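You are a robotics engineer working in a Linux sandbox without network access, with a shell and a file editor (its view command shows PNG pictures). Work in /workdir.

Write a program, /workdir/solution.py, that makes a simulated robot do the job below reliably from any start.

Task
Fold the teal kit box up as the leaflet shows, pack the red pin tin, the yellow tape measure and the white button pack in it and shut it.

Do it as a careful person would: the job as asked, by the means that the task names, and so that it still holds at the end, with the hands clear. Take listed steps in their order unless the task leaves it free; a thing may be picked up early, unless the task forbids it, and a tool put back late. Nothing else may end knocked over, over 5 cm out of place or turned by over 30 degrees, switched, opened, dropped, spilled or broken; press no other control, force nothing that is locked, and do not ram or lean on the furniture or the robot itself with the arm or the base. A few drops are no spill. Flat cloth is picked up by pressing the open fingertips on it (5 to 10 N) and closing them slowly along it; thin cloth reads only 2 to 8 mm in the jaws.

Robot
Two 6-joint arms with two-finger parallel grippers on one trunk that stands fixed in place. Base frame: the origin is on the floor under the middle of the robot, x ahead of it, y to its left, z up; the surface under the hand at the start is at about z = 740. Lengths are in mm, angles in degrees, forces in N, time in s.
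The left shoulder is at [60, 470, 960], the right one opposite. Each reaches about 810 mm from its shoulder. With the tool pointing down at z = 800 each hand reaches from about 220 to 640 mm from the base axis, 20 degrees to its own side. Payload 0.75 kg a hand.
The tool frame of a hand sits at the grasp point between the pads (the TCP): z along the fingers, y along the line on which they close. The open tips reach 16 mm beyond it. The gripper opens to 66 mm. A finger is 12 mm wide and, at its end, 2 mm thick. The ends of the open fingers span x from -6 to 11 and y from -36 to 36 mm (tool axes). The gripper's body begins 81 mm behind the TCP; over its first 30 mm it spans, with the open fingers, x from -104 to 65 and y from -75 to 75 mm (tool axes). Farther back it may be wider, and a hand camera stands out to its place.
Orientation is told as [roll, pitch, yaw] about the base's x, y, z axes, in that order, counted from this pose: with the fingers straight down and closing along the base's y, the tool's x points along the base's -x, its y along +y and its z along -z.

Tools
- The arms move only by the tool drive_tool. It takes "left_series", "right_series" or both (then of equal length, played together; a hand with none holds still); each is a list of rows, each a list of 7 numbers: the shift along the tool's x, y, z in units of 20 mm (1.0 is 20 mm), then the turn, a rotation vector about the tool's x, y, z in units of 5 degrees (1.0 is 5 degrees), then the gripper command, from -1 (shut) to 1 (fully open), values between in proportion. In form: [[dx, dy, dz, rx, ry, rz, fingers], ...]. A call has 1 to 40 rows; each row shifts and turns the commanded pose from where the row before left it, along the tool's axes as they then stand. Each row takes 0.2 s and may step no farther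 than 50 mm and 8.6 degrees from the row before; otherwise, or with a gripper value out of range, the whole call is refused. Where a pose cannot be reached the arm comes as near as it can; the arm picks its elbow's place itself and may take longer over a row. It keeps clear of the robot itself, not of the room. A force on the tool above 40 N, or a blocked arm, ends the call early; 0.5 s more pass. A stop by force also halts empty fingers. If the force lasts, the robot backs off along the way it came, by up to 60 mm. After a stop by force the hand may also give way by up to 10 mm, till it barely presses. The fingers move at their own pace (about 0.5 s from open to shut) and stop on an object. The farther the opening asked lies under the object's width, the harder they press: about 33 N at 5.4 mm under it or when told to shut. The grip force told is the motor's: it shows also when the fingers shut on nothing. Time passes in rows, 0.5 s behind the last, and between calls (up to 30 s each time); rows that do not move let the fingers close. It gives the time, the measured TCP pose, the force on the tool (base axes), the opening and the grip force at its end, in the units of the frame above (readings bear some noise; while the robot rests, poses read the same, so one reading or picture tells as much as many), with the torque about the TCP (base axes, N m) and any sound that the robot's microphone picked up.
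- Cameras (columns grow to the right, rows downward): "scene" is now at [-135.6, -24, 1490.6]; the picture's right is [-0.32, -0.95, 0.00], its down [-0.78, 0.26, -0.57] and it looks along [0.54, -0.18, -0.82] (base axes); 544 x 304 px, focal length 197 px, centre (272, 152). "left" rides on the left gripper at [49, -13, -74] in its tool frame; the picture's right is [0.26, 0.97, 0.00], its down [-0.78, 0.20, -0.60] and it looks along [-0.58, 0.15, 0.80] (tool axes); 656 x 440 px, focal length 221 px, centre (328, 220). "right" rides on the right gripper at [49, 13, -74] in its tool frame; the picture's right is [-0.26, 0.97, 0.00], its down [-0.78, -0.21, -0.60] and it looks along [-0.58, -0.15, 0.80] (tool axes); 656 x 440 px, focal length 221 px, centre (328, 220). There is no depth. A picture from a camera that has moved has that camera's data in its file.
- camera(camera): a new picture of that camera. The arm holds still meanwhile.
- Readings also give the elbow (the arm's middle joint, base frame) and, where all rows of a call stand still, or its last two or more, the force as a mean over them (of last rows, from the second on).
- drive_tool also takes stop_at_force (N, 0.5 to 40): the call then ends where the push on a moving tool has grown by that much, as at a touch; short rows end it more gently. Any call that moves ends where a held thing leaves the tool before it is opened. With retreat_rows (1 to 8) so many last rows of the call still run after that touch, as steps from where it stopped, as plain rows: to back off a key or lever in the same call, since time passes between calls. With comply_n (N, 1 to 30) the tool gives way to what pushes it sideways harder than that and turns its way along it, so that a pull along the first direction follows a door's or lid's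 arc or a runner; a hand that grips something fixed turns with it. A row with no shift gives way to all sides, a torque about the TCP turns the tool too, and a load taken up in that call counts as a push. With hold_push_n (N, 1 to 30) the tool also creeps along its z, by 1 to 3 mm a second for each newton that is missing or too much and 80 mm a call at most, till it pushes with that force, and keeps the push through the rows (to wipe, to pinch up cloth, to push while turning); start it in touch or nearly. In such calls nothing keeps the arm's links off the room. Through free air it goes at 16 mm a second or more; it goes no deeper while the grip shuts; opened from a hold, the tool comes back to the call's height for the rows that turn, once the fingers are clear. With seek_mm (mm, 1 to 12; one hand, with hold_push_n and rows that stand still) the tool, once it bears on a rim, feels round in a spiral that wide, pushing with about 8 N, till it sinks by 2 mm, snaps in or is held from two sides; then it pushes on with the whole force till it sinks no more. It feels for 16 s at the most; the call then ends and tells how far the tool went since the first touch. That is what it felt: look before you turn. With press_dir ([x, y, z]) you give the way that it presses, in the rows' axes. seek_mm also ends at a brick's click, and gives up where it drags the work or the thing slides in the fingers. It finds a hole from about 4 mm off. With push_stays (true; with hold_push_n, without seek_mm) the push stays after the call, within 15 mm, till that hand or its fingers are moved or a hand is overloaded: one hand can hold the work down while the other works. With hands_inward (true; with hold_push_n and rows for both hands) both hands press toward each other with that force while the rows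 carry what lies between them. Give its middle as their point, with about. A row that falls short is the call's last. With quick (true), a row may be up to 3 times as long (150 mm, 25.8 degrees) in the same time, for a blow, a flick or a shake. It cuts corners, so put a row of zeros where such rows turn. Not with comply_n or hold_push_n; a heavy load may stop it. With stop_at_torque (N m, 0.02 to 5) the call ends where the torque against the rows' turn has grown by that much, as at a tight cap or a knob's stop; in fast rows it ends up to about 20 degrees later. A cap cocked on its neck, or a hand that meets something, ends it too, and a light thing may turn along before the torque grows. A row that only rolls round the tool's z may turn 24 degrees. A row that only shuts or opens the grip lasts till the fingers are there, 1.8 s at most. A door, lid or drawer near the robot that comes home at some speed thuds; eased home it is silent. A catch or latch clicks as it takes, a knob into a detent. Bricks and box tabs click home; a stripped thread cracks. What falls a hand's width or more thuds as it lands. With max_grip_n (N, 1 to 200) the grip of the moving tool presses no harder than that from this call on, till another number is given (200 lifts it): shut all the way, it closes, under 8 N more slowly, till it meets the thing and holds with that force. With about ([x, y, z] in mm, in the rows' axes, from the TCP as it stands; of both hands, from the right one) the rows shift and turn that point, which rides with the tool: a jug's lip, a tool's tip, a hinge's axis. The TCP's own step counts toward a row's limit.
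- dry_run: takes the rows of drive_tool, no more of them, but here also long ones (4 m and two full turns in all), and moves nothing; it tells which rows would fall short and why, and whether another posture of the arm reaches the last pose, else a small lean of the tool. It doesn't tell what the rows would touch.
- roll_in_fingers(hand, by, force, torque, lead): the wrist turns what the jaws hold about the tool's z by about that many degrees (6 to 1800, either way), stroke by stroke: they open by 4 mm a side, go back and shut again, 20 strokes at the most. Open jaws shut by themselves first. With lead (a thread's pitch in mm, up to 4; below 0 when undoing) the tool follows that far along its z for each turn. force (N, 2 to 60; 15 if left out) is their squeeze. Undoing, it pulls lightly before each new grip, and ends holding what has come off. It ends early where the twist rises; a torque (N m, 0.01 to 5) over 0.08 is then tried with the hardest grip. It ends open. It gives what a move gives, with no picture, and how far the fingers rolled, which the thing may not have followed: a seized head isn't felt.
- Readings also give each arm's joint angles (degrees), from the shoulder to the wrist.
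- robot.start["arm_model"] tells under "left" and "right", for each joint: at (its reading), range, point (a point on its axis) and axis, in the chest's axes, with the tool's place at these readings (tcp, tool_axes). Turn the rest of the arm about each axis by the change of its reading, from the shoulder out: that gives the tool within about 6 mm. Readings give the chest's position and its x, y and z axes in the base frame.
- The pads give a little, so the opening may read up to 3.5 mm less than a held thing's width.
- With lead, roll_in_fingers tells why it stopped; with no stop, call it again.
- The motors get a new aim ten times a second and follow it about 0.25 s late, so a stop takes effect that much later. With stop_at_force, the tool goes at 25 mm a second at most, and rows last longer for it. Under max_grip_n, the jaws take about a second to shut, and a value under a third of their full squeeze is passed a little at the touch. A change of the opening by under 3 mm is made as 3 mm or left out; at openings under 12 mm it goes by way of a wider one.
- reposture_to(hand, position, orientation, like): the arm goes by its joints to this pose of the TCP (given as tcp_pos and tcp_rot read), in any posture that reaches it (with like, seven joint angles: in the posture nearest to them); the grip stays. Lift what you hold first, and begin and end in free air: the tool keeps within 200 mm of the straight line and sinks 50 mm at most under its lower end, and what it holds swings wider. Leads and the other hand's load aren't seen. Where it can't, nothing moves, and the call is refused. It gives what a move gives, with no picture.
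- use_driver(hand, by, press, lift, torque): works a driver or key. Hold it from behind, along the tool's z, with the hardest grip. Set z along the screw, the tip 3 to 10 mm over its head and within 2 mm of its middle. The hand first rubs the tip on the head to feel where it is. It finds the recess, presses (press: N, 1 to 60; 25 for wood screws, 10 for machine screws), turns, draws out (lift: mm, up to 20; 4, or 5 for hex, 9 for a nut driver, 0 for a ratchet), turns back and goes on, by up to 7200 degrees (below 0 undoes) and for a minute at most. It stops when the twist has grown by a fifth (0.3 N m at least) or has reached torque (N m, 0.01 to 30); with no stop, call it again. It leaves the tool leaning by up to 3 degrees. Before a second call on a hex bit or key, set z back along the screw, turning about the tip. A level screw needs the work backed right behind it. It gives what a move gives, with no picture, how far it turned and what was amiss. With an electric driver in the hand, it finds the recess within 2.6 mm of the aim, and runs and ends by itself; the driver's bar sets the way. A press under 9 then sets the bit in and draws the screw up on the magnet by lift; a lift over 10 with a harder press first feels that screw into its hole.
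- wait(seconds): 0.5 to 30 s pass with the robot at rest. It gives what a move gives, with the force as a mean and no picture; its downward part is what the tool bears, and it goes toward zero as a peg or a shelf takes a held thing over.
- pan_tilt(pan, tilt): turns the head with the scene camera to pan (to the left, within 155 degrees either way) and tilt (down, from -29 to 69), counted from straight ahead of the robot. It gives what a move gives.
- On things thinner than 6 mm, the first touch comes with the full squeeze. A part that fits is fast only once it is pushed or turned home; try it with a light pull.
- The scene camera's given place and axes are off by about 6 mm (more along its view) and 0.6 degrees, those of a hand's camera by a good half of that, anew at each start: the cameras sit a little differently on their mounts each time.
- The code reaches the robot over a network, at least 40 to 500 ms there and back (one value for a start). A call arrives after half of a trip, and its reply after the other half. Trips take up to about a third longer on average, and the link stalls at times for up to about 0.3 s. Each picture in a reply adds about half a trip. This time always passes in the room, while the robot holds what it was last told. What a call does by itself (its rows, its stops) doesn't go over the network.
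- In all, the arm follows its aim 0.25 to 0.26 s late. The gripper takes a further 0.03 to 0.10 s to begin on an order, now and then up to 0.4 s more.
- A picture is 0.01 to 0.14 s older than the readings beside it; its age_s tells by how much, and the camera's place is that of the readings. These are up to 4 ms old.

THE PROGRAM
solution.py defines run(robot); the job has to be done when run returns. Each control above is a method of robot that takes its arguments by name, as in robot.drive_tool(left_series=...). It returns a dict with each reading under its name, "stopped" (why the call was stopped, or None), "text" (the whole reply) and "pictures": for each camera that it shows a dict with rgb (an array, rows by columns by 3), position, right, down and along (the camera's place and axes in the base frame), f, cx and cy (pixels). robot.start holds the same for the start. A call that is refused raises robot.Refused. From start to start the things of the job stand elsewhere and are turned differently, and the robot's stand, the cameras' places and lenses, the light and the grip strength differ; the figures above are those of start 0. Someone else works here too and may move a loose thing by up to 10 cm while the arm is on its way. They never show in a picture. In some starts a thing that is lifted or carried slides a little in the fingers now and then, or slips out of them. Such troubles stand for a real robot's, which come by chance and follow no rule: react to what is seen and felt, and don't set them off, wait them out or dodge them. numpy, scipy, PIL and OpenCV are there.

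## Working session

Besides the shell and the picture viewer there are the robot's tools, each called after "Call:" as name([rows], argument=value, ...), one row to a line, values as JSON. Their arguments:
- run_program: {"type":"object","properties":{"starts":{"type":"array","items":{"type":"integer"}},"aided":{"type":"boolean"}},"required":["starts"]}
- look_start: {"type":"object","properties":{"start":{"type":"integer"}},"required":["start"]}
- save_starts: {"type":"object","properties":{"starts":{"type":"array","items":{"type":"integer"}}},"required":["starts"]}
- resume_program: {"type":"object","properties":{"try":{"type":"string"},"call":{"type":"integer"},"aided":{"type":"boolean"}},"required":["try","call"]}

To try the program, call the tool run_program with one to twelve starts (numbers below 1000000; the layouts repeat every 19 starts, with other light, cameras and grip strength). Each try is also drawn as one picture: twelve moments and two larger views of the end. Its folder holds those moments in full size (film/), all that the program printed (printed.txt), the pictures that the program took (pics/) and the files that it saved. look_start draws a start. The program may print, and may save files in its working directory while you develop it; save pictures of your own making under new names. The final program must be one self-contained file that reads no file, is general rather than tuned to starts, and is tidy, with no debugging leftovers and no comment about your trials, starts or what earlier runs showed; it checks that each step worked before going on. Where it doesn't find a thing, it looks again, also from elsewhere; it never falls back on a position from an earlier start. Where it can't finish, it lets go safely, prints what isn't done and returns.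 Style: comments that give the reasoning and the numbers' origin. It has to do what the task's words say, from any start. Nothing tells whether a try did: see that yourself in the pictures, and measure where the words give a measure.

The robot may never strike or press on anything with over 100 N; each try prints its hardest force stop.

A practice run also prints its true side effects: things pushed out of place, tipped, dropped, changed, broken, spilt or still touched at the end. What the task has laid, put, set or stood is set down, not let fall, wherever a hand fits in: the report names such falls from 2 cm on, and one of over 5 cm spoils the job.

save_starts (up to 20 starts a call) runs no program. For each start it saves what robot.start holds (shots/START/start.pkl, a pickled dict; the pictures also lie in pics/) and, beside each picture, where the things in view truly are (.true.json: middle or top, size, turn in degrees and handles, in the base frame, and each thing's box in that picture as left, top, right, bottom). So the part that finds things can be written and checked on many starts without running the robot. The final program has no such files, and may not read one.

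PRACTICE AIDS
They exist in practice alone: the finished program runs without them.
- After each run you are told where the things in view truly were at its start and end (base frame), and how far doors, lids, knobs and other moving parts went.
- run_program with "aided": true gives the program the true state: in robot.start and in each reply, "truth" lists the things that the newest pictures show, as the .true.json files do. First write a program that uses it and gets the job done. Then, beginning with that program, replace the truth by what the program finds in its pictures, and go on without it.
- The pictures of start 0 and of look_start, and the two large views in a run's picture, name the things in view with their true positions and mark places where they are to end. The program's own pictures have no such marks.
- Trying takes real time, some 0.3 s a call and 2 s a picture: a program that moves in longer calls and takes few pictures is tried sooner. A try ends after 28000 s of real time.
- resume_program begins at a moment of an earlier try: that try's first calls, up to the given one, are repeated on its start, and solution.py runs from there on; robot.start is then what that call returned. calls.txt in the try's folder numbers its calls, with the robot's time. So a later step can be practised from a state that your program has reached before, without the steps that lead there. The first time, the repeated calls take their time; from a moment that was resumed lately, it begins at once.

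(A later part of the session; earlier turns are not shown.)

```bash
cd /workdir/dev; cat src/b_vision.py
```

```text
# ---------------------------------------------------------------------------------------------
# Seeing. The box is found by fitting the edges of its model to the pictures.
# ---------------------------------------------------------------------------------------------
# What a pixel shows: nothing that tells, something dark (the robot, or deep shade), the room, a face of
# the card, the brown of one of its cut rims, or card that is already accounted for.
UNSEEN, DARK, ROOM, TEAL, BROWN, KNOWN = range(6)
# The corners of a finger's end in the tool frame, with y counted from its own face (measured on the gripper).
FINGER = np.array([(-0.4, 0, 16.5), (9, 0, 16.5), (9, 2.3, 17.2), (14.6, 13.7, -10), (18, 20, -24), (20, 4, -40), (-19, 5, -35)])


class View:
    """One picture; of a hand's camera, with that hand's joint readings, its opening and the camera's mount."""

    def __init__(self, name, picture, q=None, opening=None, mount=None):
        self.name, self.q, self.opening = name, q, opening
        self.f, self.centre = picture['f'], vec(picture['cx'], picture['cy']) - 0.5
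        self.given = (np.array(picture['position'], float),
                      np.array([picture['right'], picture['down'], picture['along']], float).T)
        self.rgb = np.asarray(picture['rgb'])
        self.height, self.width = self.rgb.shape[:2]
        red, green, blue = cv2.split(self.rgb.astype(np.float32))
        # Teal lacks red. The ratio tells card from table in any light; the difference places an edge.
        self.excess = (green + blue) / 2 - red
        red, green, blue = (cv2.GaussianBlur(band, (0, 0), 0.8) + 12 for band in (red, green, blue))
        self.kind = np.where(np.maximum(np.maximum(red, green), blue) < 84, DARK, ROOM).astype(np.uint8)
        self.kind[green + blue > 2.64 * red] = TEAL
        # A rim is at most 12 px wide; wider brown is the board or the room.
        brown = (red > 1.3 * blue).astype(np.uint8)
        self.kind[brown > cv2.dilate(cv2.erode(brown, np.ones((13, 13))), np.ones((19, 19)))] = BROWN
        # The fingers mirror the teal, so they are blanked out by their shape.
        for s in (1, -1) if mount else ():
            hull = cv2.convexHull(np.round(self.project(mount, (FINGER + Y * opening / 2) * [1, s, 1])).astype(np.int32))
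            cv2.polylines(cv2.fillConvexPoly(self.kind, hull, UNSEEN), [hull], True, UNSEEN, 5)
        self.kind[[0, -1]] = self.kind[:, [0, -1]] = UNSEEN
        self.rim = cv2.GaussianBlur(np.maximum(-self.excess, 0) * (self.kind == BROWN), (0, 0), 1.8)

    def project(self, camera, points):
        local = (points - camera[0]) @ camera[1]
        return self.f * local[..., :2] / np.maximum(local[..., 2:], 1e-3) + self.centre

    def depth(self, camera, points):
        return (points - camera[0]) @ camera[1][:, 2]

    def on_plane(self, camera, pixels, z):
        rays = np.concatenate([(pixels - self.centre) / self.f, np.ones_like(pixels[..., :1])], -1) @ camera[1].T
        return camera[0] + rays * (z - camera[0][2]) / np.minimum(rays[..., 2:], -1e-3)

    def sample(self, image, pixels, outside=0.0):
        return map_coordinates(np.asarray(image, np.float32), [pixels[..., 1], pixels[..., 0]], order=1, cval=outside)

    def nearest(self, image, pixels):
        column = np.clip(pixels[..., 0] + 0.5, 0, self.width - 1).astype(np.int32)
        return image.take(np.clip(pixels[..., 1] + 0.5, 0, self.height - 1).astype(np.int32) * self.width + column)

    def from_above(self, camera, image, z):
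        """The image as a map of the plane at height z, on the cells of GRID; 0 where it isn't seen."""
        points = np.dstack([GRID, np.full(GRID.shape[:2], z)])
        return self.sample(image, self.project(camera, points)) * (self.depth(camera, points) > 20)

    def normals(self, camera, points, along, outward):
        """Where points of an edge show, and the picture's direction across the edge to its outer side."""
        at = self.project(camera, points)
        tangent = self.project(camera, points + along) - at
        normal = tangent[:, ::-1] * [1, -1] / np.maximum(np.linalg.norm(tangent, axis=1, keepdims=True), 1e-6)
        side = np.sum((self.project(camera, points + outward) - at) * normal, axis=1, keepdims=True)
        return at, normal * np.where(side < 0, -1, 1)

    def peaks(self, at, normal, reach, profile):
        """Looks across an edge, within reach pixels, for the peak of profile(pixels, step outward), which gives
        a strength and whether it may count there. Gives the peak's strength and its place."""
        offsets = np.arange(-reach - 1.5, reach + 1.6, 0.5)
        strength, allowed = profile(at[:, None] + normal[:, None] * offsets[:, None], normal[:, None])
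        score = strength * allowed * (1 - 0.4 * (offsets / (reach + 1.5)) ** 2)
        best = score[:, 3:-3].argmax(1)[:, None] + 3
        near = best + np.arange(-3, 4)
        weight = np.take_along_axis(strength, near, 1)
        weight = np.maximum(weight - 0.4 * weight[:, 3:4], 0) + 1e-9
        shift = (weight * offsets[near]).sum(1) / weight.sum(1)
        return np.take_along_axis(score, best, 1)[:, 0], at + normal * shift[:, None]

    def fall(self, image, pixels, step):
        return np.nan_to_num(self.sample(image, pixels - step, np.nan) - self.sample(image, pixels + step, np.nan))


CELL = 4.0
GRID = np.dstack(np.meshgrid(np.arange(-60, 900, CELL), np.arange(-640, 720, CELL), indexing='ij'))


def edge_samples(name, spacing=4.0):
    """Points along a panel's outline in the blank's frame, the outward direction there, and whether that is a cut rim."""
    panel, points, outward = PANELS[name], [], []
    for a, b in zip(panel.outline, np.roll(panel.outline, -1, 0)):
        span, along = length(b - a) - 4, unit(b - a)
        count = max(1, int(span / spacing))
        points += [[*(a + along * t), CARD / 2] for t in 2 + (np.arange(count) + 0.5) * span / count]
        outward += [[along[1], -along[0], 0]] * count
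    points, cut = np.array(points), True
    for part in PANELS.values():
        if part.parent and name in (part.name, part.parent):
            cut = cut & (np.abs((points - part.crease) @ part.outward) > 1)
    return points, np.array(outward), cut


EDGES = {name: edge_samples(name) for name in PANELS}


def first_hit(box, origin, targets):
    """How far along the ray to each target (as a share of its length) the first panel is met."""
    nearest = np.full(len(targets), np.inf)
    for name, panel in PANELS.items():
        p, R = box.frame(name)
        start, rays = (origin - p) @ R, (targets - origin) @ R
        sides = np.roll(panel.outline, -1, 0) - panel.outline
        inward = sides[:, ::-1] * [-1, 1]
        for height in (0, CARD):
            share = (height - start[2]) / np.where(np.abs(rays[:, 2]) < 1e-9, 1e-9, rays[:, 2])
            met = start[:2] + rays[:, :2] * share[:, None]
            inside = np.all(met @ inward.T >= np.sum(panel.outline * inward, axis=1), axis=1) & (share > 0)
            nearest = np.where(inside, np.minimum(nearest, share), nearest)
    return nearest


class Outline:
    """The edge points of a box's model that a camera should see: where the teal should end, and the middles of the rims."""

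    def __init__(self, view, camera, box):
        parts = []
        for name, (middle, out, cut) in EDGES.items():
            p, R = box.frame(name)
            eye = (camera[0] - p) @ R - middle
            face, facing = Z * CARD / 2 * np.sign(eye[:, 2:]), np.sum(eye * out, 1, keepdims=True) > 0
            # Where the card's edge faces the camera the outline is that of its far face, else of its near one.
            outer = np.where(facing, -face, face)
            parts.append(([name] * len(middle), middle, middle + np.where(cut[:, None], face, outer), cut & facing[:, 0],
                          p + (middle + outer) @ R.T, p + (middle + face) @ R.T, np.cross(Z, out) @ R.T, (out + outer) @ R.T))
        names, middle, teal_end, rim, points, near, along, outward = map(np.concatenate, zip(*parts))
        at, normal = view.normals(camera, points, along, outward)
        depth = view.depth(camera, points)
        keep = (depth > 25) & (view.nearest(view.kind, at) != UNSEEN)
        # A ray just outside the edge shows what lies behind it: nothing of the box, or a farther panel.
        beside = np.c_[(at + 2.5 * normal - view.centre) / view.f, np.ones(len(at))] * depth[:, None]
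        behind = np.full(len(at), -np.inf)
        behind[keep] = (first_hit(box, camera[0], camera[0] + beside[keep] @ camera[1].T) - 1) * depth[keep]
        width = rim * np.sum((at - view.project(camera, near)) * normal, 1)
        faces, rims = (behind == np.inf) | (behind > 10) & (width > 2.5), (behind > 10) & (width > 1.5)
        self.names, self.flat = np.r_[names[faces], names[rims]], np.vstack([teal_end[faces], middle[rims]])
        self.normal = np.vstack([normal[faces], normal[rims]])
        self.is_rim = np.arange(len(self.names)) >= faces.sum()
        self.by_rim = np.r_[rims[faces], rims[rims]]


class Matches:
    """Edge points of the box's model, paired with the places where a picture shows them."""

    def __init__(self, view, camera, box, reach):
        outline = Outline(view, camera, box)
        self.view, self.names, self.flat, rim = view, outline.names, outline.flat, outline.is_rim
        self.groups = [(name, self.names == name) for name in set(self.names)]
        at = view.project(camera, self.points(box))

        def teal_ends(pixels, step):
            # A dark neighbour may be a finger in front of the card, so it only counts where a rim is due, with its dark flutes.
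            outside = view.nearest(view.kind, pixels + 2.5 * step)
            beyond = (outside == ROOM) | (outside == BROWN) | (outside == DARK) & outline.by_rim[~rim, None]
            return view.fall(view.excess, pixels, step), beyond & (view.nearest(view.kind, pixels - 2.5 * step) == TEAL)

        faces = view.peaks(at[~rim], outline.normal[~rim], reach, teal_ends)
        rims = view.peaks(at[rim], outline.normal[rim], reach, lambda pixels, _: (view.sample(view.rim, pixels), 1))
        keep = np.r_[faces[0] > 10, rims[0] > 6]
        # How many points could have been found: those that do not lie in the dark on either side.
        sides = [view.nearest(view.kind, at + outline.normal * shift) for shift in (-4, 4)]
        self.due = np.sum(keep | (np.minimum(*sides) > DARK) & ~rim)
        self.found, self.normal = np.vstack([faces[1], rims[1]])[keep], outline.normal[keep]
        self.names, self.flat = self.names[keep], self.flat[keep]
        self.groups = [(name, rows[keep]) for name, rows in self.groups]

    def points(self, box):
        points = np.zeros_like(self.flat)
        for name, rows in self.groups:
            p, R = box.frame(name)
            points[rows] = p + self.flat[rows] @ R.T
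        return points

    def misses(self, camera, box):
        return np.sum((self.view.project(camera, self.points(box)) - self.found) * self.normal, axis=1)

    def slopes(self, camera, box):
        """How the misses change with the box's place and creases, and with a shift and a turn of the camera."""
        points = self.points(box)
        local = (points - camera[0]) @ camera[1]
        shift = np.c_[self.normal, -np.sum(self.normal * local[:, :2], 1) / local[:, 2]] * self.view.f / local[:, 2:] @ camera[1].T
        turn = np.radians(np.cross(points, shift))

        def about(point):
            return turn - np.radians(np.cross(point, shift))

        columns = [shift[:, 0], shift[:, 1], about(box.origin)[:, 2]]
        for name in CREASES:
            p, R = box.frame(name)
            columns.append(about(p + R @ PANELS[name].crease) @ R @ PANELS[name].axis * np.isin(self.names, hanging_on(name)))
        return np.column_stack(columns), -np.c_[shift, about(camera[0])]


def robust_fit(misses, spread, start, scale, slopes=None):
    """Least squares in which the pixel misses count less beyond scale, while each unknown is drawn
    to zero as its spread says. Gives the unknowns and their standard errors."""
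    x = start.copy()
    for _ in range(4):
        miss = misses(x)
        if slopes is None:
            rates = np.column_stack([(misses(x + 0.01 * step) - miss) / 0.01 for step in np.eye(len(x))])
        else:
            rates = slopes
        # Neighbouring edge points err together, so each counts as if it were good to 1.5 px only.
        weight = 1 / (1 + (miss / scale) ** 2) / max(1.5, scale) ** 2
        normal = (rates.T * weight) @ rates + np.diag(spread ** -2.0)
        step = np.linalg.solve(normal, (rates.T * weight) @ miss + x / spread ** 2)
        x -= step
        if np.abs(step).max() < 0.02:
            break
    return x, np.sqrt(np.diag(np.linalg.inv(normal)))


def moved(camera, x):
    return camera[0] + x[:3], turn_by(x[3:6]) @ camera[1]


def search_blank(maps, yaws):
    """Slides the flat blank over a map that is positive on card and negative on bare table."""
    size, best = 181, (-np.inf, None)
    for yaw in yaws:
        box = Box(dict(x=0, y=0, yaw=yaw))
        shape = np.zeros((size, size), np.float32)
        for panel in PANELS.values():
            corners = np.array([box.at(u, v)[1::-1] for u, v in panel.outline]) / CELL + size // 2
            cv2.fillPoly(shape, [np.round(corners).astype(np.int32)], 1)
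        shape -= (cv2.dilate(shape, np.ones((9, 9))) - shape) * 1.5
        score = cv2.filter2D(maps.astype(np.float32), -1, shape, borderType=cv2.BORDER_CONSTANT)
        cell = np.unravel_index(score.argmax(), score.shape)
        if score[cell] > best[0]:
            best = (score[cell], Box(dict(x=GRID[cell][0], y=GRID[cell][1], yaw=yaw)))
    return best


def card_map(view, camera):
    return view.from_above(camera, (view.kind == TEAL) * 1.0 - (view.kind == ROOM), TABLE + CARD)


def finger_edges(opening):
    """Points on the outlines of both fingers near their ends (tool frame, measured on the gripper)."""
    lines = [((9.0, 0.1, 16.5), (-0.4, 0.0, 16.5), 0.2, 0.8, 6), ((-0.4, 0.0, 16.5), (-19.0, 5.1, -35), 0.04, 0.9, 16),
             ((9.0, 2.26, 17.2), (14.57, 13.72, -10), 0.06, 0.9, 14)]
    points, along, outward = [], [], []
    for s in (1, -1):
        for a, b, first, last, count in lines:
            a, b = [(vec(*end) + Y * opening / 2) * [1, s, 1] for end in (a, b)]
            on = a + (b - a) * np.linspace(first, last, count)[:, None]
            points.append(on)
            along.append(np.tile(unit(b - a), (count, 1)))
            outward.append((on - vec(0, s * (opening / 2 + 3), 0)) / 20)
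    return map(np.vstack, (points, along, outward))


def find_mount(views):
    """How a hand's camera sits on its mount, from where the open fingers show in its pictures."""
    hand = views[0].name
    points, along, outward = finger_edges(views[0].opening)

    def mount(shift):
        return Calibration(hand, np.r_[np.zeros(9), shift, np.zeros(3)]).mount()

    # The fingers stand still in the picture while the room moves, so the brightest of all views is clean.
    bright = np.max([view.rgb.max(2) for view in views], axis=0).astype(np.float32)
    light = np.log(bright + 30)
    view = views[0]
    _, normal = view.normals(mount(np.zeros(3)), points, along, outward)
    span = np.arange(-8, 8.1, 1.0)
    shifts = np.stack(np.meshgrid(span, span, span), -1).reshape(-1, 1, 3)
    at = view.project(mount(np.zeros(3)), points - shifts)
    contrast = np.clip(view.sample(light, at + 2 * normal) - view.sample(light, at - 2 * normal), 0, 0.6)
    shift = shifts[contrast.sum(1).argmax(), 0]
    for reach in (3, 2):
        size, found = view.peaks(view.project(mount(shift), points), normal, reach, lambda *line: (-view.fall(bright, *line), 1))
        good = size > 15
        shift, _ = robust_fit(lambda x: 4 * np.sum(((view.project(mount(x), points) - found) * normal)[good], 1),
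                              np.full(3, 3.0), shift, 2.0)
    return shift


def place_camera(view, camera, box):
    """Where a camera truly is, as the flat blank shows it, starting from a rough place."""
    _, seen = search_blank(card_map(view, camera), box['yaw'] + np.arange(-10, 10.1, 2.5))
    turn = box.R @ seen.R.T
    start = np.r_[box.origin + turn @ (camera[0] - seen.origin) - camera[0], turn_of(turn)]
    best = None
    for x in (start, np.zeros(6)):
        for reach in (16, 12, 8, 5, 3, 2):
            matches = Matches(view, moved(camera, x), box, reach)
            x, _ = robust_fit(lambda x: matches.misses(moved(camera, x), box), np.r_[[12.0] * 3, [3.5] * 3], x, reach / 3)
        count = np.sum(np.abs(matches.misses(moved(camera, x), box)) < 0.7)
        if best is None or count > best[0]:
            best = (count, matches)
    return best


def calibrate(views, box):
    """Finds both arms' calibrations and the flat blank's place from pictures of the blank."""
    mounts = {hand: find_mount([view for view in views if view.name == hand]) for hand in HANDS}
    base = {hand: np.r_[np.zeros(9), mounts[hand], np.zeros(3)] for hand in HANDS}
    spread = Calibration.SPREAD.copy()
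    spread[9:12] = 0.35

    def unpack(x):
        cals = {hand: Calibration(hand, base[hand] + x[15 * i:15 * i + 15]) for i, hand in enumerate(HANDS)}
        cameras = [cals[view.name].camera(view.q) if view.name in cals else moved(view.given, x[30:36])
                   for view in views]
        return cals, cameras, box.but({key: box[key] + d for key, d in zip(PLACE, x[36:])})

    def misses(x):
        _, cameras, placed = unpack(x)
        return np.concatenate([m.misses(camera, placed) for m, camera in zip(matches, cameras)])

    spread = np.r_[spread, spread, [5.0] * 3, [0.5] * 3, 30, 30, 10]
    x = np.zeros(39)
    matches = [place_camera(view, camera, box)[1] for view, camera in zip(views, unpack(x)[1])]
    for scale in (20, 8, 3):
        x, _ = robust_fit(misses, spread, x, scale)
    for reach in (5, 3, 2):
        _, cameras, placed = unpack(x)
        matches = [Matches(view, camera, placed, reach) for view, camera in zip(views, cameras)]
        x, _ = robust_fit(misses, spread, x, reach / 3)
    cals, cameras, placed = unpack(x)
    return cals, x[30:36], placed, [m.misses(camera, placed) for m, camera in zip(matches, cameras)]
```

```bash
cd /workdir/dev; cat src/b_watch.py src/c_motion.py
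```

```text
# ---------------------------------------------------------------------------------------------
# Following the box. After each step its place and creases are searched for about what the step
# should have left, and then fitted. A sight is a view with the camera that took it.
# ---------------------------------------------------------------------------------------------
# What speaks for an edge: rows by what shows just inside it, columns by what shows just outside.
EVIDENCE = np.zeros((6, 6), np.float32)
EVIDENCE[ROOM], EVIDENCE[TEAL] = -1, (0.2, 0.4, 1, 0, 1, 0.2)
# How far the edges move (mm) for each degree of a crease, or each unit of the placing.
LEVERS = {**dict.fromkeys(CREASES, 0.9), 'x': 1, 'y': 1, 'yaw': 2.6, 'front': 1.5, 'back': 3.0, 'lid': 2.6}
EARS = ('far back ear', 'near back ear', 'far front ear', 'near front ear')
# The angles at which a crease can be at rest.
RESTS = {**dict.fromkeys(CREASES, (-4, 98)), **dict.fromkeys(EARS, (-45, 125)), 'inner': (-10, 120), 'lid': (-20, 98)}
# Creases that are searched together, since either moves the same edges.
SEARCHES = [('far',), ('near',), *zip(EARS), ('front', 'top'), ('top', 'inner'), ('back', 'lid'), ('far wing',), ('near wing',), ('tuck',)]


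def shape_in(view, camera, corners):
    """The convex outline of some points in a picture, as far as they lie in front of the camera."""
    depth = view.depth(camera, corners) - 15
    a, b = np.nonzero((depth[:, None] > 0) & (depth < 0))
    cuts = corners[a] + (corners[b] - corners[a]) * (depth[a] / (depth[a] - depth[b]))[:, None]
    pixels = np.round(view.project(camera, np.vstack([corners[depth > 0], cuts]))).astype(np.int32)
    return cv2.convexHull(pixels) if len(pixels) else np.zeros((1, 1, 2), np.int32)


class Clues:
    """What a picture shows of some panels: the teal and the rims that the box's other, known panels do not explain."""

    def __init__(self, view, camera, box, known):
        self.view, self.camera = view, camera
        faces, rims = np.zeros((2, view.height, view.width), np.uint8)
        for name in known:
            p, R = box.frame(name)
            corners = np.array([(*corner, height) for corner in PANELS[name].outline for height in (0, CARD)])
            shape = shape_in(view, camera, p + corners @ R.T)
            cv2.polylines(cv2.fillConvexPoly(faces, shape, 1), [shape], True, 1, 3)
            cv2.polylines(rims, [shape], True, int(R[2, 2] < 0.9), 9 if view.name in HANDS else 3)
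        self.kind = np.where(faces & (view.kind == TEAL), np.uint8(KNOWN), view.kind)
        self.rim = np.minimum(cv2.dilate(view.rim, np.ones((3, 3))) / 12, 1) * (1 - rims)

    def shown(self, image, local):
        return self.view.nearest(image, local[..., :2] * (self.view.f / np.maximum(local[..., 2:], 1e-3)) + np.float32(self.view.centre))

    def agreement(self, boxes, name, blur):
        """How well a panel of each of a stack of boxes agrees with the picture, where it may be off by blur mm.
        One panel may hide another, so only bare room inside a panel counts against it."""
        (p, R), every = boxes.frame(name), int(np.clip(blur / 1.5, 2, 4))
        middle, out, cut = (part[::every] for part in EDGES[name])
        origin = np.float32((p - self.camera[0]) @ self.camera[1])[..., None, :]
        axes = np.float32(np.swapaxes(R, -1, -2) @ self.camera[1])
        middle, out, normal = origin + np.float32(middle) @ axes, np.float32(out) @ axes, axes[..., 2:, :]
        face = middle - normal * np.sign(np.sum(origin * normal, -1, keepdims=True)) * CARD / 2
        step = out * np.maximum(middle[..., 2:] * 1.5 / self.view.f, np.float32(blur))
        score = EVIDENCE.take(self.shown(self.kind, face - step) * len(EVIDENCE) + self.shown(self.kind, face + step))
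        if blur < 5:
            score += self.shown(self.rim, middle) * (cut & (np.sum(middle * out, -1) < 0))
        return score.sum(-1) * every / 2


def search(sights, box, doubt, keys, names, known=(), least=0.0):
    """Searches some of the box's values on a coarse grid and then on a fine one, by the look of some panels.
    The less a value is in doubt, the more it takes to change it."""
    clues = [Clues(view, camera, box, known) for view, camera in sights]
    levers, found = np.array([LEVERS[key] for key in keys]), box
    spans = np.maximum(np.minimum([3.5 * doubt[key] for key in keys], 100) * levers, least)
    # The grid's step (mm) is as fine as some hundred trials allow.
    step = max(2.5, (np.prod(2 * spans) / (600 + 50 * least)) ** (1 / len(keys)))
    while True:
        grid = np.meshgrid(*[found[key] + np.arange(-n, n + 1) * step / lever for key, n, lever in zip(keys, np.ceil(spans / step), levers)])
        trials = found.but({key: np.clip(values.ravel(), *RESTS.get(key, (-np.inf, np.inf))) for key, values in zip(keys, grid)})
        score = sum(clue.agreement(trials, name, max(2.5, 0.8 * step)) for clue in clues for name in names)
        score = score - sum(((trials[key] - box[key]) / max(doubt[key], least / lever)) ** 2 for key, lever in zip(keys, levers))
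        found = found.but({key: trials[key][score.argmax()] for key in keys})
        if step < 3:
            return found
        spans, step = np.full(len(keys), step), max(2.5, step / 3)


def fit_box(sights, box, doubt):
    """Fits the box, and a small error of each camera, to the edges. Gives the box, its values' standard errors,
    the cameras' errors, and the share and the number of the model's edge points that the pictures bear out."""
    keys = [*PLACE, *CREASES]
    # What the calibration leaves: about 1.5 mm and 0.3 degrees for a hand's camera; the scene camera does not move.
    spread = np.concatenate([[doubt[key] for key in keys]] + [[1.5] * 3 + [0.3 if view.name in HANDS else 0.1] * 3 for view, _ in sights])

    def unpack(x):
        errors = x[len(keys):].reshape(-1, 6)
        return [moved(camera, error) for (_, camera), error in zip(sights, errors)], box.but({key: box[key] + d for key, d in zip(keys, x)})

    def misses(x):
        cameras, placed = unpack(x)
        return np.concatenate([m.misses(camera, placed) for m, camera in zip(matches, cameras)])

    x = np.zeros(len(spread))
    for reach in (8, 5, 3):
        cameras, placed = unpack(x)
        matches = [Matches(view, camera, placed, reach if view.name in HANDS else reach / 2) for (view, _), camera in zip(sights, cameras)]
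        by_box, by_camera = zip(*[m.slopes(camera, placed) for m, camera in zip(matches, cameras)])
        x, errors = robust_fit(misses, spread, x, reach / 3, np.hstack([np.vstack(by_box), block_diag(*by_camera)]))
    good = np.sum(np.abs(misses(x)) < 1.2)
    return unpack(x)[1], dict(zip(keys, errors)), x[len(keys):].reshape(-1, 6), good / max(sum(m.due for m in matches), 1), good


def follow_box(sights, box, doubt, wide=0.0):
    """Finds the box near where it should be, or within wide mm of that. Gives what fit_box gives."""
    loose = {part for name in CREASES if doubt[name] > 10 for part in hanging_on(name)}
    found = search(sights, box, doubt, PLACE, [name for name in PANELS if name not in loose], least=wide)
    for keys in SEARCHES:
        moving = hanging_on(keys[0])
        if max(doubt[key] for key in keys) > 2:
            # Panels on a loose crease that is searched later would mislead.
            later = {part for name in hanging_on(keys[-1])[1:] if doubt[name] > 10 and name != 'inner' for part in hanging_on(name)}
            found = search(sights, found, doubt, keys, [name for name in moving if name not in later],
                           [name for name in PANELS if name not in loose and name not in moving])
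            loose -= set(moving) - later
    return fit_box(sights, found, doubt)


# ---------------------------------------------------------------------------------------------
# Moving. Plans are made for the true fingertips; the calibration turns them into joint angles,
# and the command leads those by each joint's sag and friction.
# ---------------------------------------------------------------------------------------------
FULL_OPENING = 66.0
# Motor torque for each degree that a joint is held off its command (N m).
JOINT_STIFFNESS = vec(1.2, 3.9, 3.3, 0.3, 1.8, 0.3)


class Pose:
    """Where the fingertips are to be: their middle, the tool's axes, their opening (mm), and the
    force (N) and moment (N mm) with which they are to bear on what they touch there."""

    def __init__(self, p, R, opening, push=(0, 0, 0), twist=(0, 0, 0)):
        self.p, self.R, self.opening = np.array(p, float), R, opening
        self.push, self.twist = np.array(push, float), np.array(twist, float)

    def but(self, **changes):
        return Pose(**{**vars(self), **changes})

    def shifted(self, by):
        return self.but(p=self.p + by)

    def free(self, above=0.0):
        return self.but(p=self.p + above * Z, push=0 * Z, twist=0 * Z)

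    def placed(self, placing):
        """From the frame of a box to that of the room; for an array of placings, a stack of poses."""
        R = rot(Z, placing[..., 2])
        return Pose(R @ self.p + placing * [1, 1, 0], R @ self.R, self.opening, R @ self.push, R @ self.twist)

    def finger(self, direction):
        """The tip of the finger that lies toward a direction."""
        return self.p + self.R[:, 1] * np.sign(self.R[:, 1] @ direction) * self.opening / 2

    def steps_to(self, other, step):
        """How many rows lead to another pose, at step mm a row (a degree counts as 4 mm)."""
        turn = length(turn_of(other.R @ self.R.T))
        return int(np.ceil(max(length(other.p - self.p), 4 * turn, abs(other.opening - self.opening) / 2,
                               length(other.push - self.push), 1e-6) / step))

    def toward(self, other, share):
        between = {key: value + (vars(other)[key] - value) * share for key, value in vars(self).items()}
        return Pose(**{**between, 'R': turn_by(turn_of(other.R @ self.R.T) * share) @ self.R})


def aim(heading, elevation, spin=0.0):
    """Tool axes for fingers that point toward a heading and so many degrees below the level. With no
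    spin they close level and the hand camera is underneath; with 90 they close in an upright plane."""
    return rot(Z, heading) @ rot(Y, elevation - 90) @ rot(Z, spin) @ FINGERS_DOWN


def inside_range(q):
    """By how many degrees the joint that is nearest to an end of its range stays short of it."""
    return np.minimum(q - JOINT_RANGE[:, 0], JOINT_RANGE[:, 1] - q).min(-1)


class Arm:
    def __init__(self, hand, reply):
        self.hand, self.cal = hand, Calibration(hand)
        # For each joint: its steady lag and its lag by friction (degrees), and how sure these are.
        self.lag = np.column_stack([np.zeros(6), [0.3, 0.65, 0.55, 0.1, 0.15, 0.4]])
        self.doubt = np.tile(np.diag([0.5, 0.2]) ** 2, (6, 1, 1))
        self.read(reply)
        self.restart(reply)

    def read(self, reply):
        self.q = joint_angles(self.hand, *read_pose(reply, self.hand))
        self.opening = reply[self.hand + '_opening']
        self.force = np.array(reply[self.hand + '_contact_force'])

    def restart(self, reply):
        """At the start and after a stop, the robot takes the measured pose as its command."""
        self.command = read_pose(reply, self.hand)
        self.goal, self.sense, self.ahead = self.pose, np.zeros(6), np.zeros(3)
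        self.doubt[:, 0, 0] += 0.3 ** 2

    @property
    def pose(self):
        return Pose(*self.cal.tip(self.q), self.opening)

    def joints(self, pose):
        return self.cal.joints(pose.p, pose.R)

    def reaches(self, pose):
        return inside_range(self.joints(pose)) > 1

    def swing(self, start, end):
        """Poses from one to another, on the way that turns each joint evenly."""
        first, last = self.joints(start), self.joints(end)
        count = max(start.steps_to(end, 30), int(np.abs(last - first).max() / 7) + 1)
        return [Pose(*self.cal.tip(first + (last - first) * t), start.opening + (end.opening - start.opening) * t)
                for t in np.linspace(0, 1, count + 1)]

    def give(self, q, pose):
        """How far the joints yield to the load on the fingertips."""
        p, R, joints = chain(self.hand, q)
        moments = [np.sum(axis * (np.cross(p + R @ TIP - point, pose.push) + pose.twist), -1) for point, axis in joints]
        return np.stack(moments, -1) / 1000 / JOINT_STIFFNESS

    def rows(self, path, quick=False):
        """The rows of drive_tool for a list of poses. Keeps track of the command that they leave."""
        rows, last = [], self.q
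        for pose in path:
            q = self.joints(pose)
            if inside_range(q) < -8.5:
                raise Failed(f'the {self.hand} arm does not reach {np.round(pose.p)}')
            self.sense = np.clip(self.sense + (q - last) / 0.08, -1, 1)
            p, R, _ = chain(self.hand, q + self.lag[:, 0] + self.lag[:, 1] * self.sense + self.give(q, pose))
            shift, turn = (p - self.command[0]) @ self.command[1], turn_of(self.command[1].T @ R)
            # A row may be 50 mm and 8.6 degrees long, a quick one thrice that; the next row makes up for the rest.
            share = min(1, (3 if quick else 1) / max(length(shift) / 49, length(turn) / 8.4, 0.1))
            self.command = (self.command[0] + self.command[1] @ shift * share, self.command[1] @ turn_by(turn * share))
            grip = np.clip(2 * pose.opening / FULL_OPENING - 1, -1, 1)
            rows.append([float(v) for v in (*(shift * share / 20), *(turn * share / 5), grip)])
            self.doubt[:, 0, 0] += 0.04 ** 2 * length(shift) / 10
            self.goal, last = pose, q
        return rows

    def learn(self, before):
        """After a move through free air, a Kalman filter takes the miss of each joint into its lags."""
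        behind = joint_angles(self.hand, *self.command) - self.q
        # More force than the joints' friction can account for means that the air was not free.
        if length(self.force) > 19:
            return
        # With the wrist nearly straight, its two rolls cannot be told apart.
        for j in range(6) if self.q[4] > 20 else (0, 1, 2):
            seen = vec(1, self.sense[j])
            surprise = behind[j] - seen @ self.lag[j]
            slid = (self.q[j] - before[j]) * self.sense[j] > 0.05
            if abs(self.sense[j]) == 1 and (slid or surprise * self.sense[j] > 0):
                gain = self.doubt[j] @ seen / (seen @ self.doubt[j] @ seen + 0.1 ** 2)
                self.lag[j] += gain * np.clip(surprise, -1.5, 1.5)
                self.lag[j, 1] = np.clip(self.lag[j, 1], 0, 1.3)
                self.doubt[j] += np.diag([0.04, 0.015]) ** 2 - np.outer(gain, seen @ self.doubt[j])


class Body:
    """The robot: both arms and the cameras."""

    def __init__(self, robot):
        self.robot, self.reply = robot, robot.start
        self.arms = {hand: Arm(hand, robot.start) for hand in HANDS}
        self.scene_error = np.zeros(6)
        self.heard, self.looked = '', False

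    def play(self, paths, free=False, **options):
        """Runs a list of poses, one for each row, on one or both hands. Tells whether it ran to its end."""
        count, first = max(map(len, paths.values())), 0
        paths = {hand: path + path[-1:] * (count - len(path)) for hand, path in paths.items()}
        while first < count:
            before = {hand: self.arms[hand].q for hand in paths}
            series = {hand + '_series': self.arms[hand].rows(path[first:first + 40], 'quick' in options)
                      for hand, path in paths.items()}
            self.reply = self.robot.drive_tool(**series, **options)
            text = self.reply['text']
            self.heard, self.looked = self.heard + text, False
            for arm in self.arms.values():
                arm.read(self.reply)
            if self.reply['stopped'] or 'approached as far as' in text:
                for hand in paths:
                    self.arms[hand].restart(self.reply)
                # A flap that slides off a finger counts as a lost load; that is no reason to stop.
                lost = re.search(r'stopped in row (\d+).*left the tool', text)
                if not lost or free:
                    return False
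                first += max(int(lost.group(1)) - 2, 1)
                continue
            for hand in paths if free else ():
                self.arms[hand].learn(before[hand])
            first += 40
        return True

    def path(self, hand, poses, step):
        path, last = [], self.arms[hand].goal
        for pose in poses:
            count = last.steps_to(pose, step)
            path += [last.toward(pose, (i + 1) / count) for i in range(count)]
            last = pose
        return path

    def move(self, hand, *poses, step=4.0, **options):
        """Takes a hand through poses at step mm a row, where it may touch things."""
        return self.play({hand: self.path(hand, poses, step)}, **options)

    def follow(self, hand, poses, every=1, limit=(14, 10), step=6.0, **options):
        """Takes a hand through poses under load. The arm is soft, so after every few poses its command is
        set further ahead by a share of what it lacks, up to a limit (mm; sideways, and up or down)."""
        arm = self.arms[hand]
        for first in range(0, len(poses), every):
            some = poses[first:first + every]
            if not self.move(hand, *[pose.shifted(arm.ahead) for pose in some], step=step, **options):
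                return False
            ahead = arm.ahead + 0.65 * (some[-1].p - arm.pose.p)
            arm.ahead = vec(*ahead[:2] * min(1, limit[0] / max(length(ahead[:2]), 1e-6)), np.clip(ahead[2], -limit[1], limit[1]))
        return True

    def fly(self, hand, *poses, step=20.0, within=None):
        """Takes a hand through poses in free air, and then closes in on the last to within so many mm."""
        arm, path = self.arms[hand], self.path(hand, poses, step)
        arm.ahead = np.zeros(3)
        done = self.play({hand: path + path[-1:]}, free=True)
        for _ in range(4):
            if not done or within is None or length(arm.pose.p - poses[-1].p) < within:
                break
            done = self.play({hand: [poses[-1]] * 2}, free=True)
        return done

    def look(self, name):
        picture, self.looked = self.robot.camera(camera=name)['pictures'][name], True
        if name not in HANDS:
            return View(name, picture)
        return View(name, picture, self.arms[name].q, self.arms[name].opening)

    def camera(self, view):
        return self.arms[view.name].cal.camera(view.q) if view.name in HANDS else moved(view.given, self.scene_error)
```

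```bash
cd /workdir/dev; cat src/d_room.py src/e_place.py
```

```text
# ---------------------------------------------------------------------------------------------
# Keeping clear. The hand is a few blocks in the tool frame, as (x, |y|, distance behind the tips).
# ---------------------------------------------------------------------------------------------
HAND_BLOCKS = np.array([[[-30, -1, 97], [31, 75, 141]],      # the rail of the fingers
                        [[28, -1, 81], [61, 34, 108]],       # the hand camera
                        [[-108, -1, 111], [-28, 23, 158]],   # the housing opposite to it
                        [[-36, -1, 141], [32, 34, 240]]],    # the wrist
                       float)
BLOCK_POINTS = np.array([(x, y, -back) for low, high in HAND_BLOCKS for x in (low[0], high[0])
                         for y in (-high[1], high[1]) for back in (low[2], high[2])])
# The robot stops a hand that, by its own readings, comes nearer to its deck than this x, below this height.
DECK_EDGE, DECK_TOP = 177.0, 885.0
# A margin (mm) that is good enough; more counts for nothing.
AMPLE = 12.0


def block_gap(points, low, high):
    """The least distance of some points from a block; below 0 if one is inside."""
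    beyond = np.maximum(low - points, points - high)
    return (length(np.maximum(beyond, 0)) + np.minimum(beyond.max(-1), 0)).min(-1, initial=np.inf)


def hand_gap(pose, points):
    """How far the nearest of some points is from a hand. A finger is a wedge 51 mm long."""
    local = (points - pose.p) @ pose.R * [1, 1, -1]
    local[:, 1] = np.abs(local[:, 1])
    k = np.clip(local[:, 2:], 0, 51)
    finger = (vec(-4.7, pose.opening / 2, 0) + k * [-0.37, 0.1, 0],
              vec(4.7, pose.opening / 2 + 2.3, 97) + k * [0.41, 0.42, 0])
    return min(block_gap(local, low, high) for low, high in (finger, *HAND_BLOCKS))


def hand_points(pose):
    """The corners of a hand's blocks, and then points on the backs of its fingers."""
    fingers = [(x, s * (pose.opening / 2 + 2.3 + 0.42 * k), -k) for s in (1, -1)
               for x, k in ((-24, 51), (26, 51), (0, 24), (0, 0))]
    return pose.p[..., None, :] + np.vstack([BLOCK_POINTS, fingers]) @ np.swapaxes(pose.R, -1, -2)


def hands_gap(a, b):
    """The margin between two hands; the robot itself keeps them some 15 mm apart."""
    def outline(pose):
        corners = hand_points(pose)
        blocks = corners[:len(BLOCK_POINTS)].reshape(-1, 8, 1, 3)
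        return np.vstack([corners, ((blocks + blocks.transpose(0, 2, 1, 3)) / 2).reshape(-1, 3)])
    return min(hand_gap(a, outline(b)), hand_gap(b, outline(a))) - 18


def box_points(box, without=()):
    """Points along the edges of the box's panels."""
    frames = [(box.frame(name), EDGES[name][0]) for name in PANELS if name not in without]
    return np.vstack([p + points @ R.T for (p, R), points in frames])


def raised(box, without=()):
    points = box_points(box, without)
    return points[points[:, 2] > TABLE + 8]


def clearance(poses, points):
    """The least gap that some poses of a hand leave to some points and, but for the fingers, to the table."""
    return min(min(hand_gap(pose, points), hand_points(pose)[:len(BLOCK_POINTS), 2].min() - TABLE + 5) for pose in poses)


def touching(point, R, push, toward=-Z):
    """The pose in which the shut fingertips bear on a point, with the corner that lies toward a direction."""
    return Pose(point - R[:, 0] * np.clip(8 * toward @ R[:, 0], -1, 1) * 4.7, R, 0, push)


def facing(hand, point):
    """The heading from a hand's shoulder to a point."""
    return angle_of(*(point - shoulder(hand))[1::-1])


def other(hand):
    return HANDS[hand == 'left']


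class Leaflet:
    """It stands on a foot line 420 mm long, is 265 mm high and leans back by 30 degrees."""

    def __init__(self, foot, yaw):
        self.foot, self.R = vec(foot[0], foot[1], TABLE), rot(Z, yaw)

    def gap(self, points, beside=0.0):
        local = (points - self.foot) @ self.R
        local[..., 0] = local[..., 0] * cos(30) - local[..., 2] * sin(30)
        return block_gap(local, vec(0, -210 - beside, -50), vec(400, 210 + beside, 265 + beside)) - 4

    def corners(self):
        return self.foot + np.array([(z / cos(30) * sin(30), y, z) for y in (-210, 210) for z in (0, 265)]) @ self.R.T

    def blank_out(self, view, camera):
        """Its drawings are teal as well; patches of teal that lie wholly on it are not to be taken for the box."""
        sheet = cv2.fillConvexPoly(np.zeros_like(view.kind), shape_in(view, camera, self.corners()), 1)
        count, patches = cv2.connectedComponents(np.uint8(view.kind == TEAL), connectivity=4)
        on, off = (np.bincount(patches[sheet == side], minlength=count) for side in (1, 0))
        view.kind[(patches > 0) & (on > 20 * off)[patches]] = DARK


class Board:
    """The notions board, 100 by 270 mm, taken as high as the things on it."""

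    def __init__(self, centre, yaw):
        self.centre, self.R = vec(centre[0], centre[1], TABLE), rot(Z, yaw)

    def gap(self, points):
        return block_gap((points - self.centre) @ self.R, vec(-50, -135, -50), vec(50, 135, 31))


class Room:
    """The robot among the things on the table: what leaves room, and how a hand gets somewhere."""
    PARK = {'left': Pose((330, 520, 1000), aim(-30, 80), FULL_OPENING),
            'right': Pose((330, -330, 980), aim(50, 75), FULL_OPENING)}

    def __init__(self, body):
        self.body, self.arms = body, body.arms
        self.box = self.leaflet = self.board = None

    def margin(self, hand, pose, fingers_clear=True):
        """The least margin (mm) that a pose, or each of a stack, leaves to the joints' limits and the furnishings."""
        arm = self.arms[hand]
        q = arm.joints(pose)
        # A joint's degree counts as 3 mm; 4 degrees stay in hand for sag and pressing.
        reach = 3 * (inside_range(q) - 4)
        p, R, joints = chain(hand, q + arm.lag[:, 0] + arm.give(q, pose))
        corners = hand_points(pose)
        both = np.concatenate([corners + 10 * X, hand_points(pose.but(p=p + R @ TIP, R=R))], -2)
        deck = np.maximum(both[..., 0] - DECK_EDGE, both[..., 2] - DECK_TOP).min(-1)
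        elbow, wrist = joints[2][0][..., None, :], joints[3][0][..., None, :]
        forearm = wrist + (elbow - wrist) * np.linspace(0, 0.6, 4)[:, None]
        # Only the hand's corners are tested, so the leaflet is taken a little wider and higher than it is.
        return np.min([reach, deck, self.leaflet.gap(corners, 20), self.leaflet.gap(forearm) - 45,
                       self.board.gap(corners[..., :None if fingers_clear else len(BLOCK_POINTS), :])], axis=0)

    def lying_margin(self, box, placings):
        """The margin that the box itself leaves to the leaflet and the board, at each of some placings."""
        flat = box.placed(0 * Z)
        points = np.vstack([flat.at(*corner, 0, name) for name, panel in PANELS.items()
                            for corner in np.vstack([panel.outline, (panel.outline + np.roll(panel.outline, 1, 0)) / 2])])
        points = points[length(points[:, :2] / [88, 120]) > 1]
        points = points @ np.swapaxes(rot(Z, placings[..., 2]), -1, -2) + (placings * [1, 1, 0])[..., None, :]
        return np.minimum(self.leaflet.gap(points, 5), self.board.gap(points) - 4)

    def route(self, hand, pose):
        """Poses that lead up, over and down to a pose, by the lowest way that is clear."""
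        arm, points, neighbour = self.arms[hand], raised(self.box), self.arms[other(hand)].goal
        start, best = arm.goal.free(), None

        def margin(at):
            gap = hands_gap(at, neighbour) if length(at.p - neighbour.p) < 520 else np.inf
            return min(self.margin(hand, at), hand_gap(at, points), gap, hand_points(at)[:, 2].min() - TABLE)

        enough = min(15, margin(start), margin(pose)) - 2
        for height in (0, 820, 870, 930, 1010, 1080):
            ends = [end.shifted(max(height - end.p[2], 0) * Z) for end in (start, pose)]
            if height and not all(map(arm.reaches, ends)):
                continue
            over = arm.swing(*ends)
            worst = min(map(margin, over + [start.toward(ends[0], 0.5), pose.toward(ends[1], 0.5)]))
            if best is None or worst > best[0]:
                best = (worst, over + [pose])
            if worst >= enough:
                break
        return best[1] if best[0] > min(enough, 0) - 6 else None

    def go(self, hand, pose, within=None):
        """Takes a hand to a pose through free air; the other hand is parked if it bars the way."""
        for _ in range(3):
            route = self.route(hand, pose)
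            if route is None and pose is not self.PARK[hand]:
                self.park(other(hand))
                route = self.route(hand, pose)
            if route is None:
                raise Failed(f'there is no clear way for the {hand} hand')
            if self.body.fly(hand, *route, step=32, within=within):
                return
            self.body.move(hand, self.arms[hand].pose.free(25), step=8)
        raise Failed(f'the {hand} hand was stopped on its way')

    def park(self, hand):
        if length(self.arms[hand].goal.p - self.PARK[hand].p) > 5:
            self.go(hand, self.PARK[hand])

    def press(self, hand, pose):
        """Comes down on a pose from above and takes up its push."""
        self.go(hand, pose.free(10), within=2)
        self.body.move(hand, pose.free(), pose, step=4)

    def let_go(self, hand, rise=25.0):
        """Takes the push off where the hand stands, so that the springy arm does not drag the box."""
        arm = self.arms[hand]
        here = arm.pose.but(opening=arm.goal.opening)
        self.body.move(hand, here.but(push=arm.goal.push / 2), here, here.free(rise), step=6)


# ---------------------------------------------------------------------------------------------
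# Placing the box. The strip between the deck and the leaflet is hardly wider than the blank, so
# before a step the box is slid, if need be, to a place that leaves room for it and for the next.
# ---------------------------------------------------------------------------------------------
# Fingers hold on card about twice as well as card holds on the table (0.8 against 0.4).
TABLE_FRICTION, SLIDING_PRESS = 0.4, 9.0
PLACINGS = np.stack(np.meshgrid(np.arange(264, 470, 6.0), np.arange(-40, 381, 20.0), np.arange(-35, 26, 5.0)), -1).reshape(-1, 3)


class Way:
    """One way of doing a step: its settings, each hand's key poses in the frame of the box (the first is
    where it hovers and looks), and the gap that these leave to the box and between the hands.
    A step is given as a function that yields its ways for a box, the best liked first."""

    def __init__(self, settings, poses, gap):
        self.settings, self.poses, self.gap = settings, poses, gap
        if len(poses) == 2:
            self.gap = min(gap, *(hands_gap(a, b) for a in poses['left'][1:] for b in poses['right'][1:]))


def handles(hand):
    """The step of pressing on the box to slide it: the left hand on the flat lid, the right on the flat front or the floor."""
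    def step(box):
        if hand == 'left':
            places = (200, 150, 245) if box['back'] < 4 else ()
        else:
            places = ((-105, -162) if box['front'] + box['top'] + box['inner'] < 5 else ()) + (-20, 25)
        points = raised(box)
        for elevation in (80, 64, 48):
            for v in places:
                for u in (0, 45, -45):
                    for heading in (-75, -30) if hand == 'left' else (70,):
                        pose = touching(box.at(u, v, CARD), aim(heading, elevation), -SLIDING_PRESS * Z)
                        yield Way(pose, {hand: [pose]}, clearance([pose], points))
    return step


class Placer(Room):
    def rate(self, step, placings):
        """For each placing of the box, the best margin among a step's ways, and the way that has it."""
        best, chosen = np.full(len(placings), -25.0), np.full(len(placings), None)
        for way in step(self.box.placed(0 * Z)):
            margin = np.full(len(placings), min(way.gap, AMPLE))
            for hand, poses in way.poses.items():
                for pose in poses[::-1]:
                    rivals = margin > best + 1
                    if rivals.any():
                        margin[rivals] = np.minimum(margin[rivals], self.margin(hand, pose.placed(placings[rivals])))
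            better = margin > best + 1
            best[better], chosen[better] = margin[better], way
            if np.all(best >= AMPLE - 1):
                break
        return best, chosen

    def choose(self, step):
        margins, ways = self.rate(step, self.box.placing[None])
        return margins[0], ways[0]

    def best_handle(self, hand, placings):
        """The way for a hand to press on the box that has the best margin at the worst of some placings."""
        best = (-np.inf, None)
        for way in handles(hand)(self.box.placed(0 * Z)):
            margin = min(way.gap, self.margin(hand, way.settings.placed(placings)).min())
            if margin > best[0] + 1:
                best = (margin, way.settings)
            if margin > 8:
                break
        return best

    def slide_path(self, end):
        """Placings that lead from the box's to another, past the leaflet and the board: margin and list."""
        start = self.box.placing
        near = min(start[0], end[0])
        best, allowed = (-np.inf, None), min(*self.lying_margin(self.box, np.array([start, end])), 5) - 2
        for via in (start, vec(near, end[1], start[2]), vec(near, start[1], end[2]), vec(near, *np.maximum(start, end)[1:])):
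            path = [start]
            for corner in (via, end):
                count = int(np.ceil(length((corner - path[-1]) * [1, 1, 4]) / 6))
                path += list(np.linspace(path[-1], corner, count + 1)[1:])
            margin = self.lying_margin(self.box, np.array(path)).min() - allowed
            if margin > best[0]:
                best = (margin, np.array(path))
            if margin >= 0:
                break
        return best

    def best_placing(self, step, later):
        """Where the box should go for a step, with an eye to some later steps."""
        # The table ends 375 mm before the leaflet.
        placings = PLACINGS[PLACINGS[:, 0] >= min(self.box['x'], self.leaflet.foot[0] - 260)]
        lying = self.lying_margin(self.box, placings)
        placings, lying = placings[lying > 0], lying[lying > 0]
        margin = np.minimum(self.rate(step, placings)[0], lying)
        placings, margin = placings[margin > -12], margin[margin > -12]
        for hand in HANDS:
            margin = np.minimum(margin, self.rate(handles(hand), placings)[0] + 6)
        good = margin > margin.max(initial=-12) - 6
        placings, worth = placings[good], margin[good]
        # A mm of margin is worth 25 mm of sliding, and a slide that is saved about 150 mm.
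        worth -= length((placings - self.box.placing) * [1, 1, 3]) / 25
        share = np.ones(len(placings))
        for following in later:
            share = np.minimum(share, np.clip((self.rate(following, placings)[0] + 2) / 10, 0, 1))
            worth += 6 * share
        best = (-np.inf, None)
        for i in np.argsort(-worth)[:60]:
            if worth[i] <= best[0]:
                break
            ends = np.array([self.box.placing, placings[i]])
            lack = min(0, self.slide_path(placings[i])[0], *(self.best_handle(hand, ends)[0] for hand in HANDS))
            if worth[i] + 3 * lack > best[0] and lack > -8:
                best = (worth[i] + 3 * lack, placings[i])
        return best[1]

    def slide(self, placing):
        """Both hands press on the box and take it to a placing."""
        body, arms, placings = self.body, self.arms, self.slide_path(placing)[1]
        paths = {hand: list(map(self.best_handle(hand, placings)[1].placed, placings)) for hand in HANDS}
        for hand, path in paths.items():
            self.go(hand, path[0].free(70))
        self.observe(*HANDS)
        if length(self.box.placing - placings[0]) > 6:
            return
        for hand, path in paths.items():
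            body.fly(hand, path[0].free(10), within=2)
        body.play({hand: body.path(hand, [path[0].free(), path[0]], 3) for hand, path in paths.items()})
        body.play({hand: [b.but(push=b.push + (b.p - a.p) / max(length(b.p - a.p), 2) * TABLE_FRICTION * SLIDING_PRESS)
                          for a, b in zip(path, path[1:])] for hand, path in paths.items()})
        # The arms are soft, so they are led on by what they still lack.
        for _ in range(3):
            lack = {hand: (paths[hand][-1].p - arms[hand].pose.p) * [1, 1, 0] for hand in HANDS}
            if max(map(length, lack.values())) < 2.5:
                break
            body.play({hand: body.path(hand, [arms[hand].goal.shifted(lack[hand])], 3) for hand in HANDS})
        ends = {hand: paths[hand][-1].but(p=arms[hand].pose.p) for hand in HANDS}
        body.play({hand: body.path(hand, [end, end.free(), end.free(15)], 5) + body.path(hand, [end.free(70)], 20)[-3:]
                   for hand, end in ends.items()})
        self.box = self.box.placed(placing)
        self.observe(*HANDS)

    def get_ready(self, step, later=()):
        """Makes room for a step, takes the hands to where they hover for it, and looks at the box from
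        there, since it may have been moved meanwhile. Gives the settings of the best way to do the step."""
        slides = 0
        for _ in range(10):
            margin, way = self.choose(step)
            if margin < -min(4 * slides, 9) and slides < 5:
                placing, slides = self.best_placing(step, later), slides + 1
                if placing is not None and length(placing - self.box.placing) > 4:
                    self.slide(placing)
                continue
            if margin < -10:
                break
            hovers = {hand: poses[0].placed(self.box.placing) for hand, poses in way.poses.items()}
            away = [hand for hand, pose in hovers.items() if self.arms[hand].goal.steps_to(pose, 45) > 1]
            if not away and self.body.looked:
                return way.settings
            for hand in HANDS:
                if hand not in hovers or hand in away and len(hovers) == 2 and hands_gap(self.arms[hand].goal, hovers[other(hand)]) < 10:
                    self.park(hand)
            for hand in away:
                self.go(hand, hovers[hand])
            self.observe(*hovers)
        raise Failed('there is no room on the table for the next step')
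```

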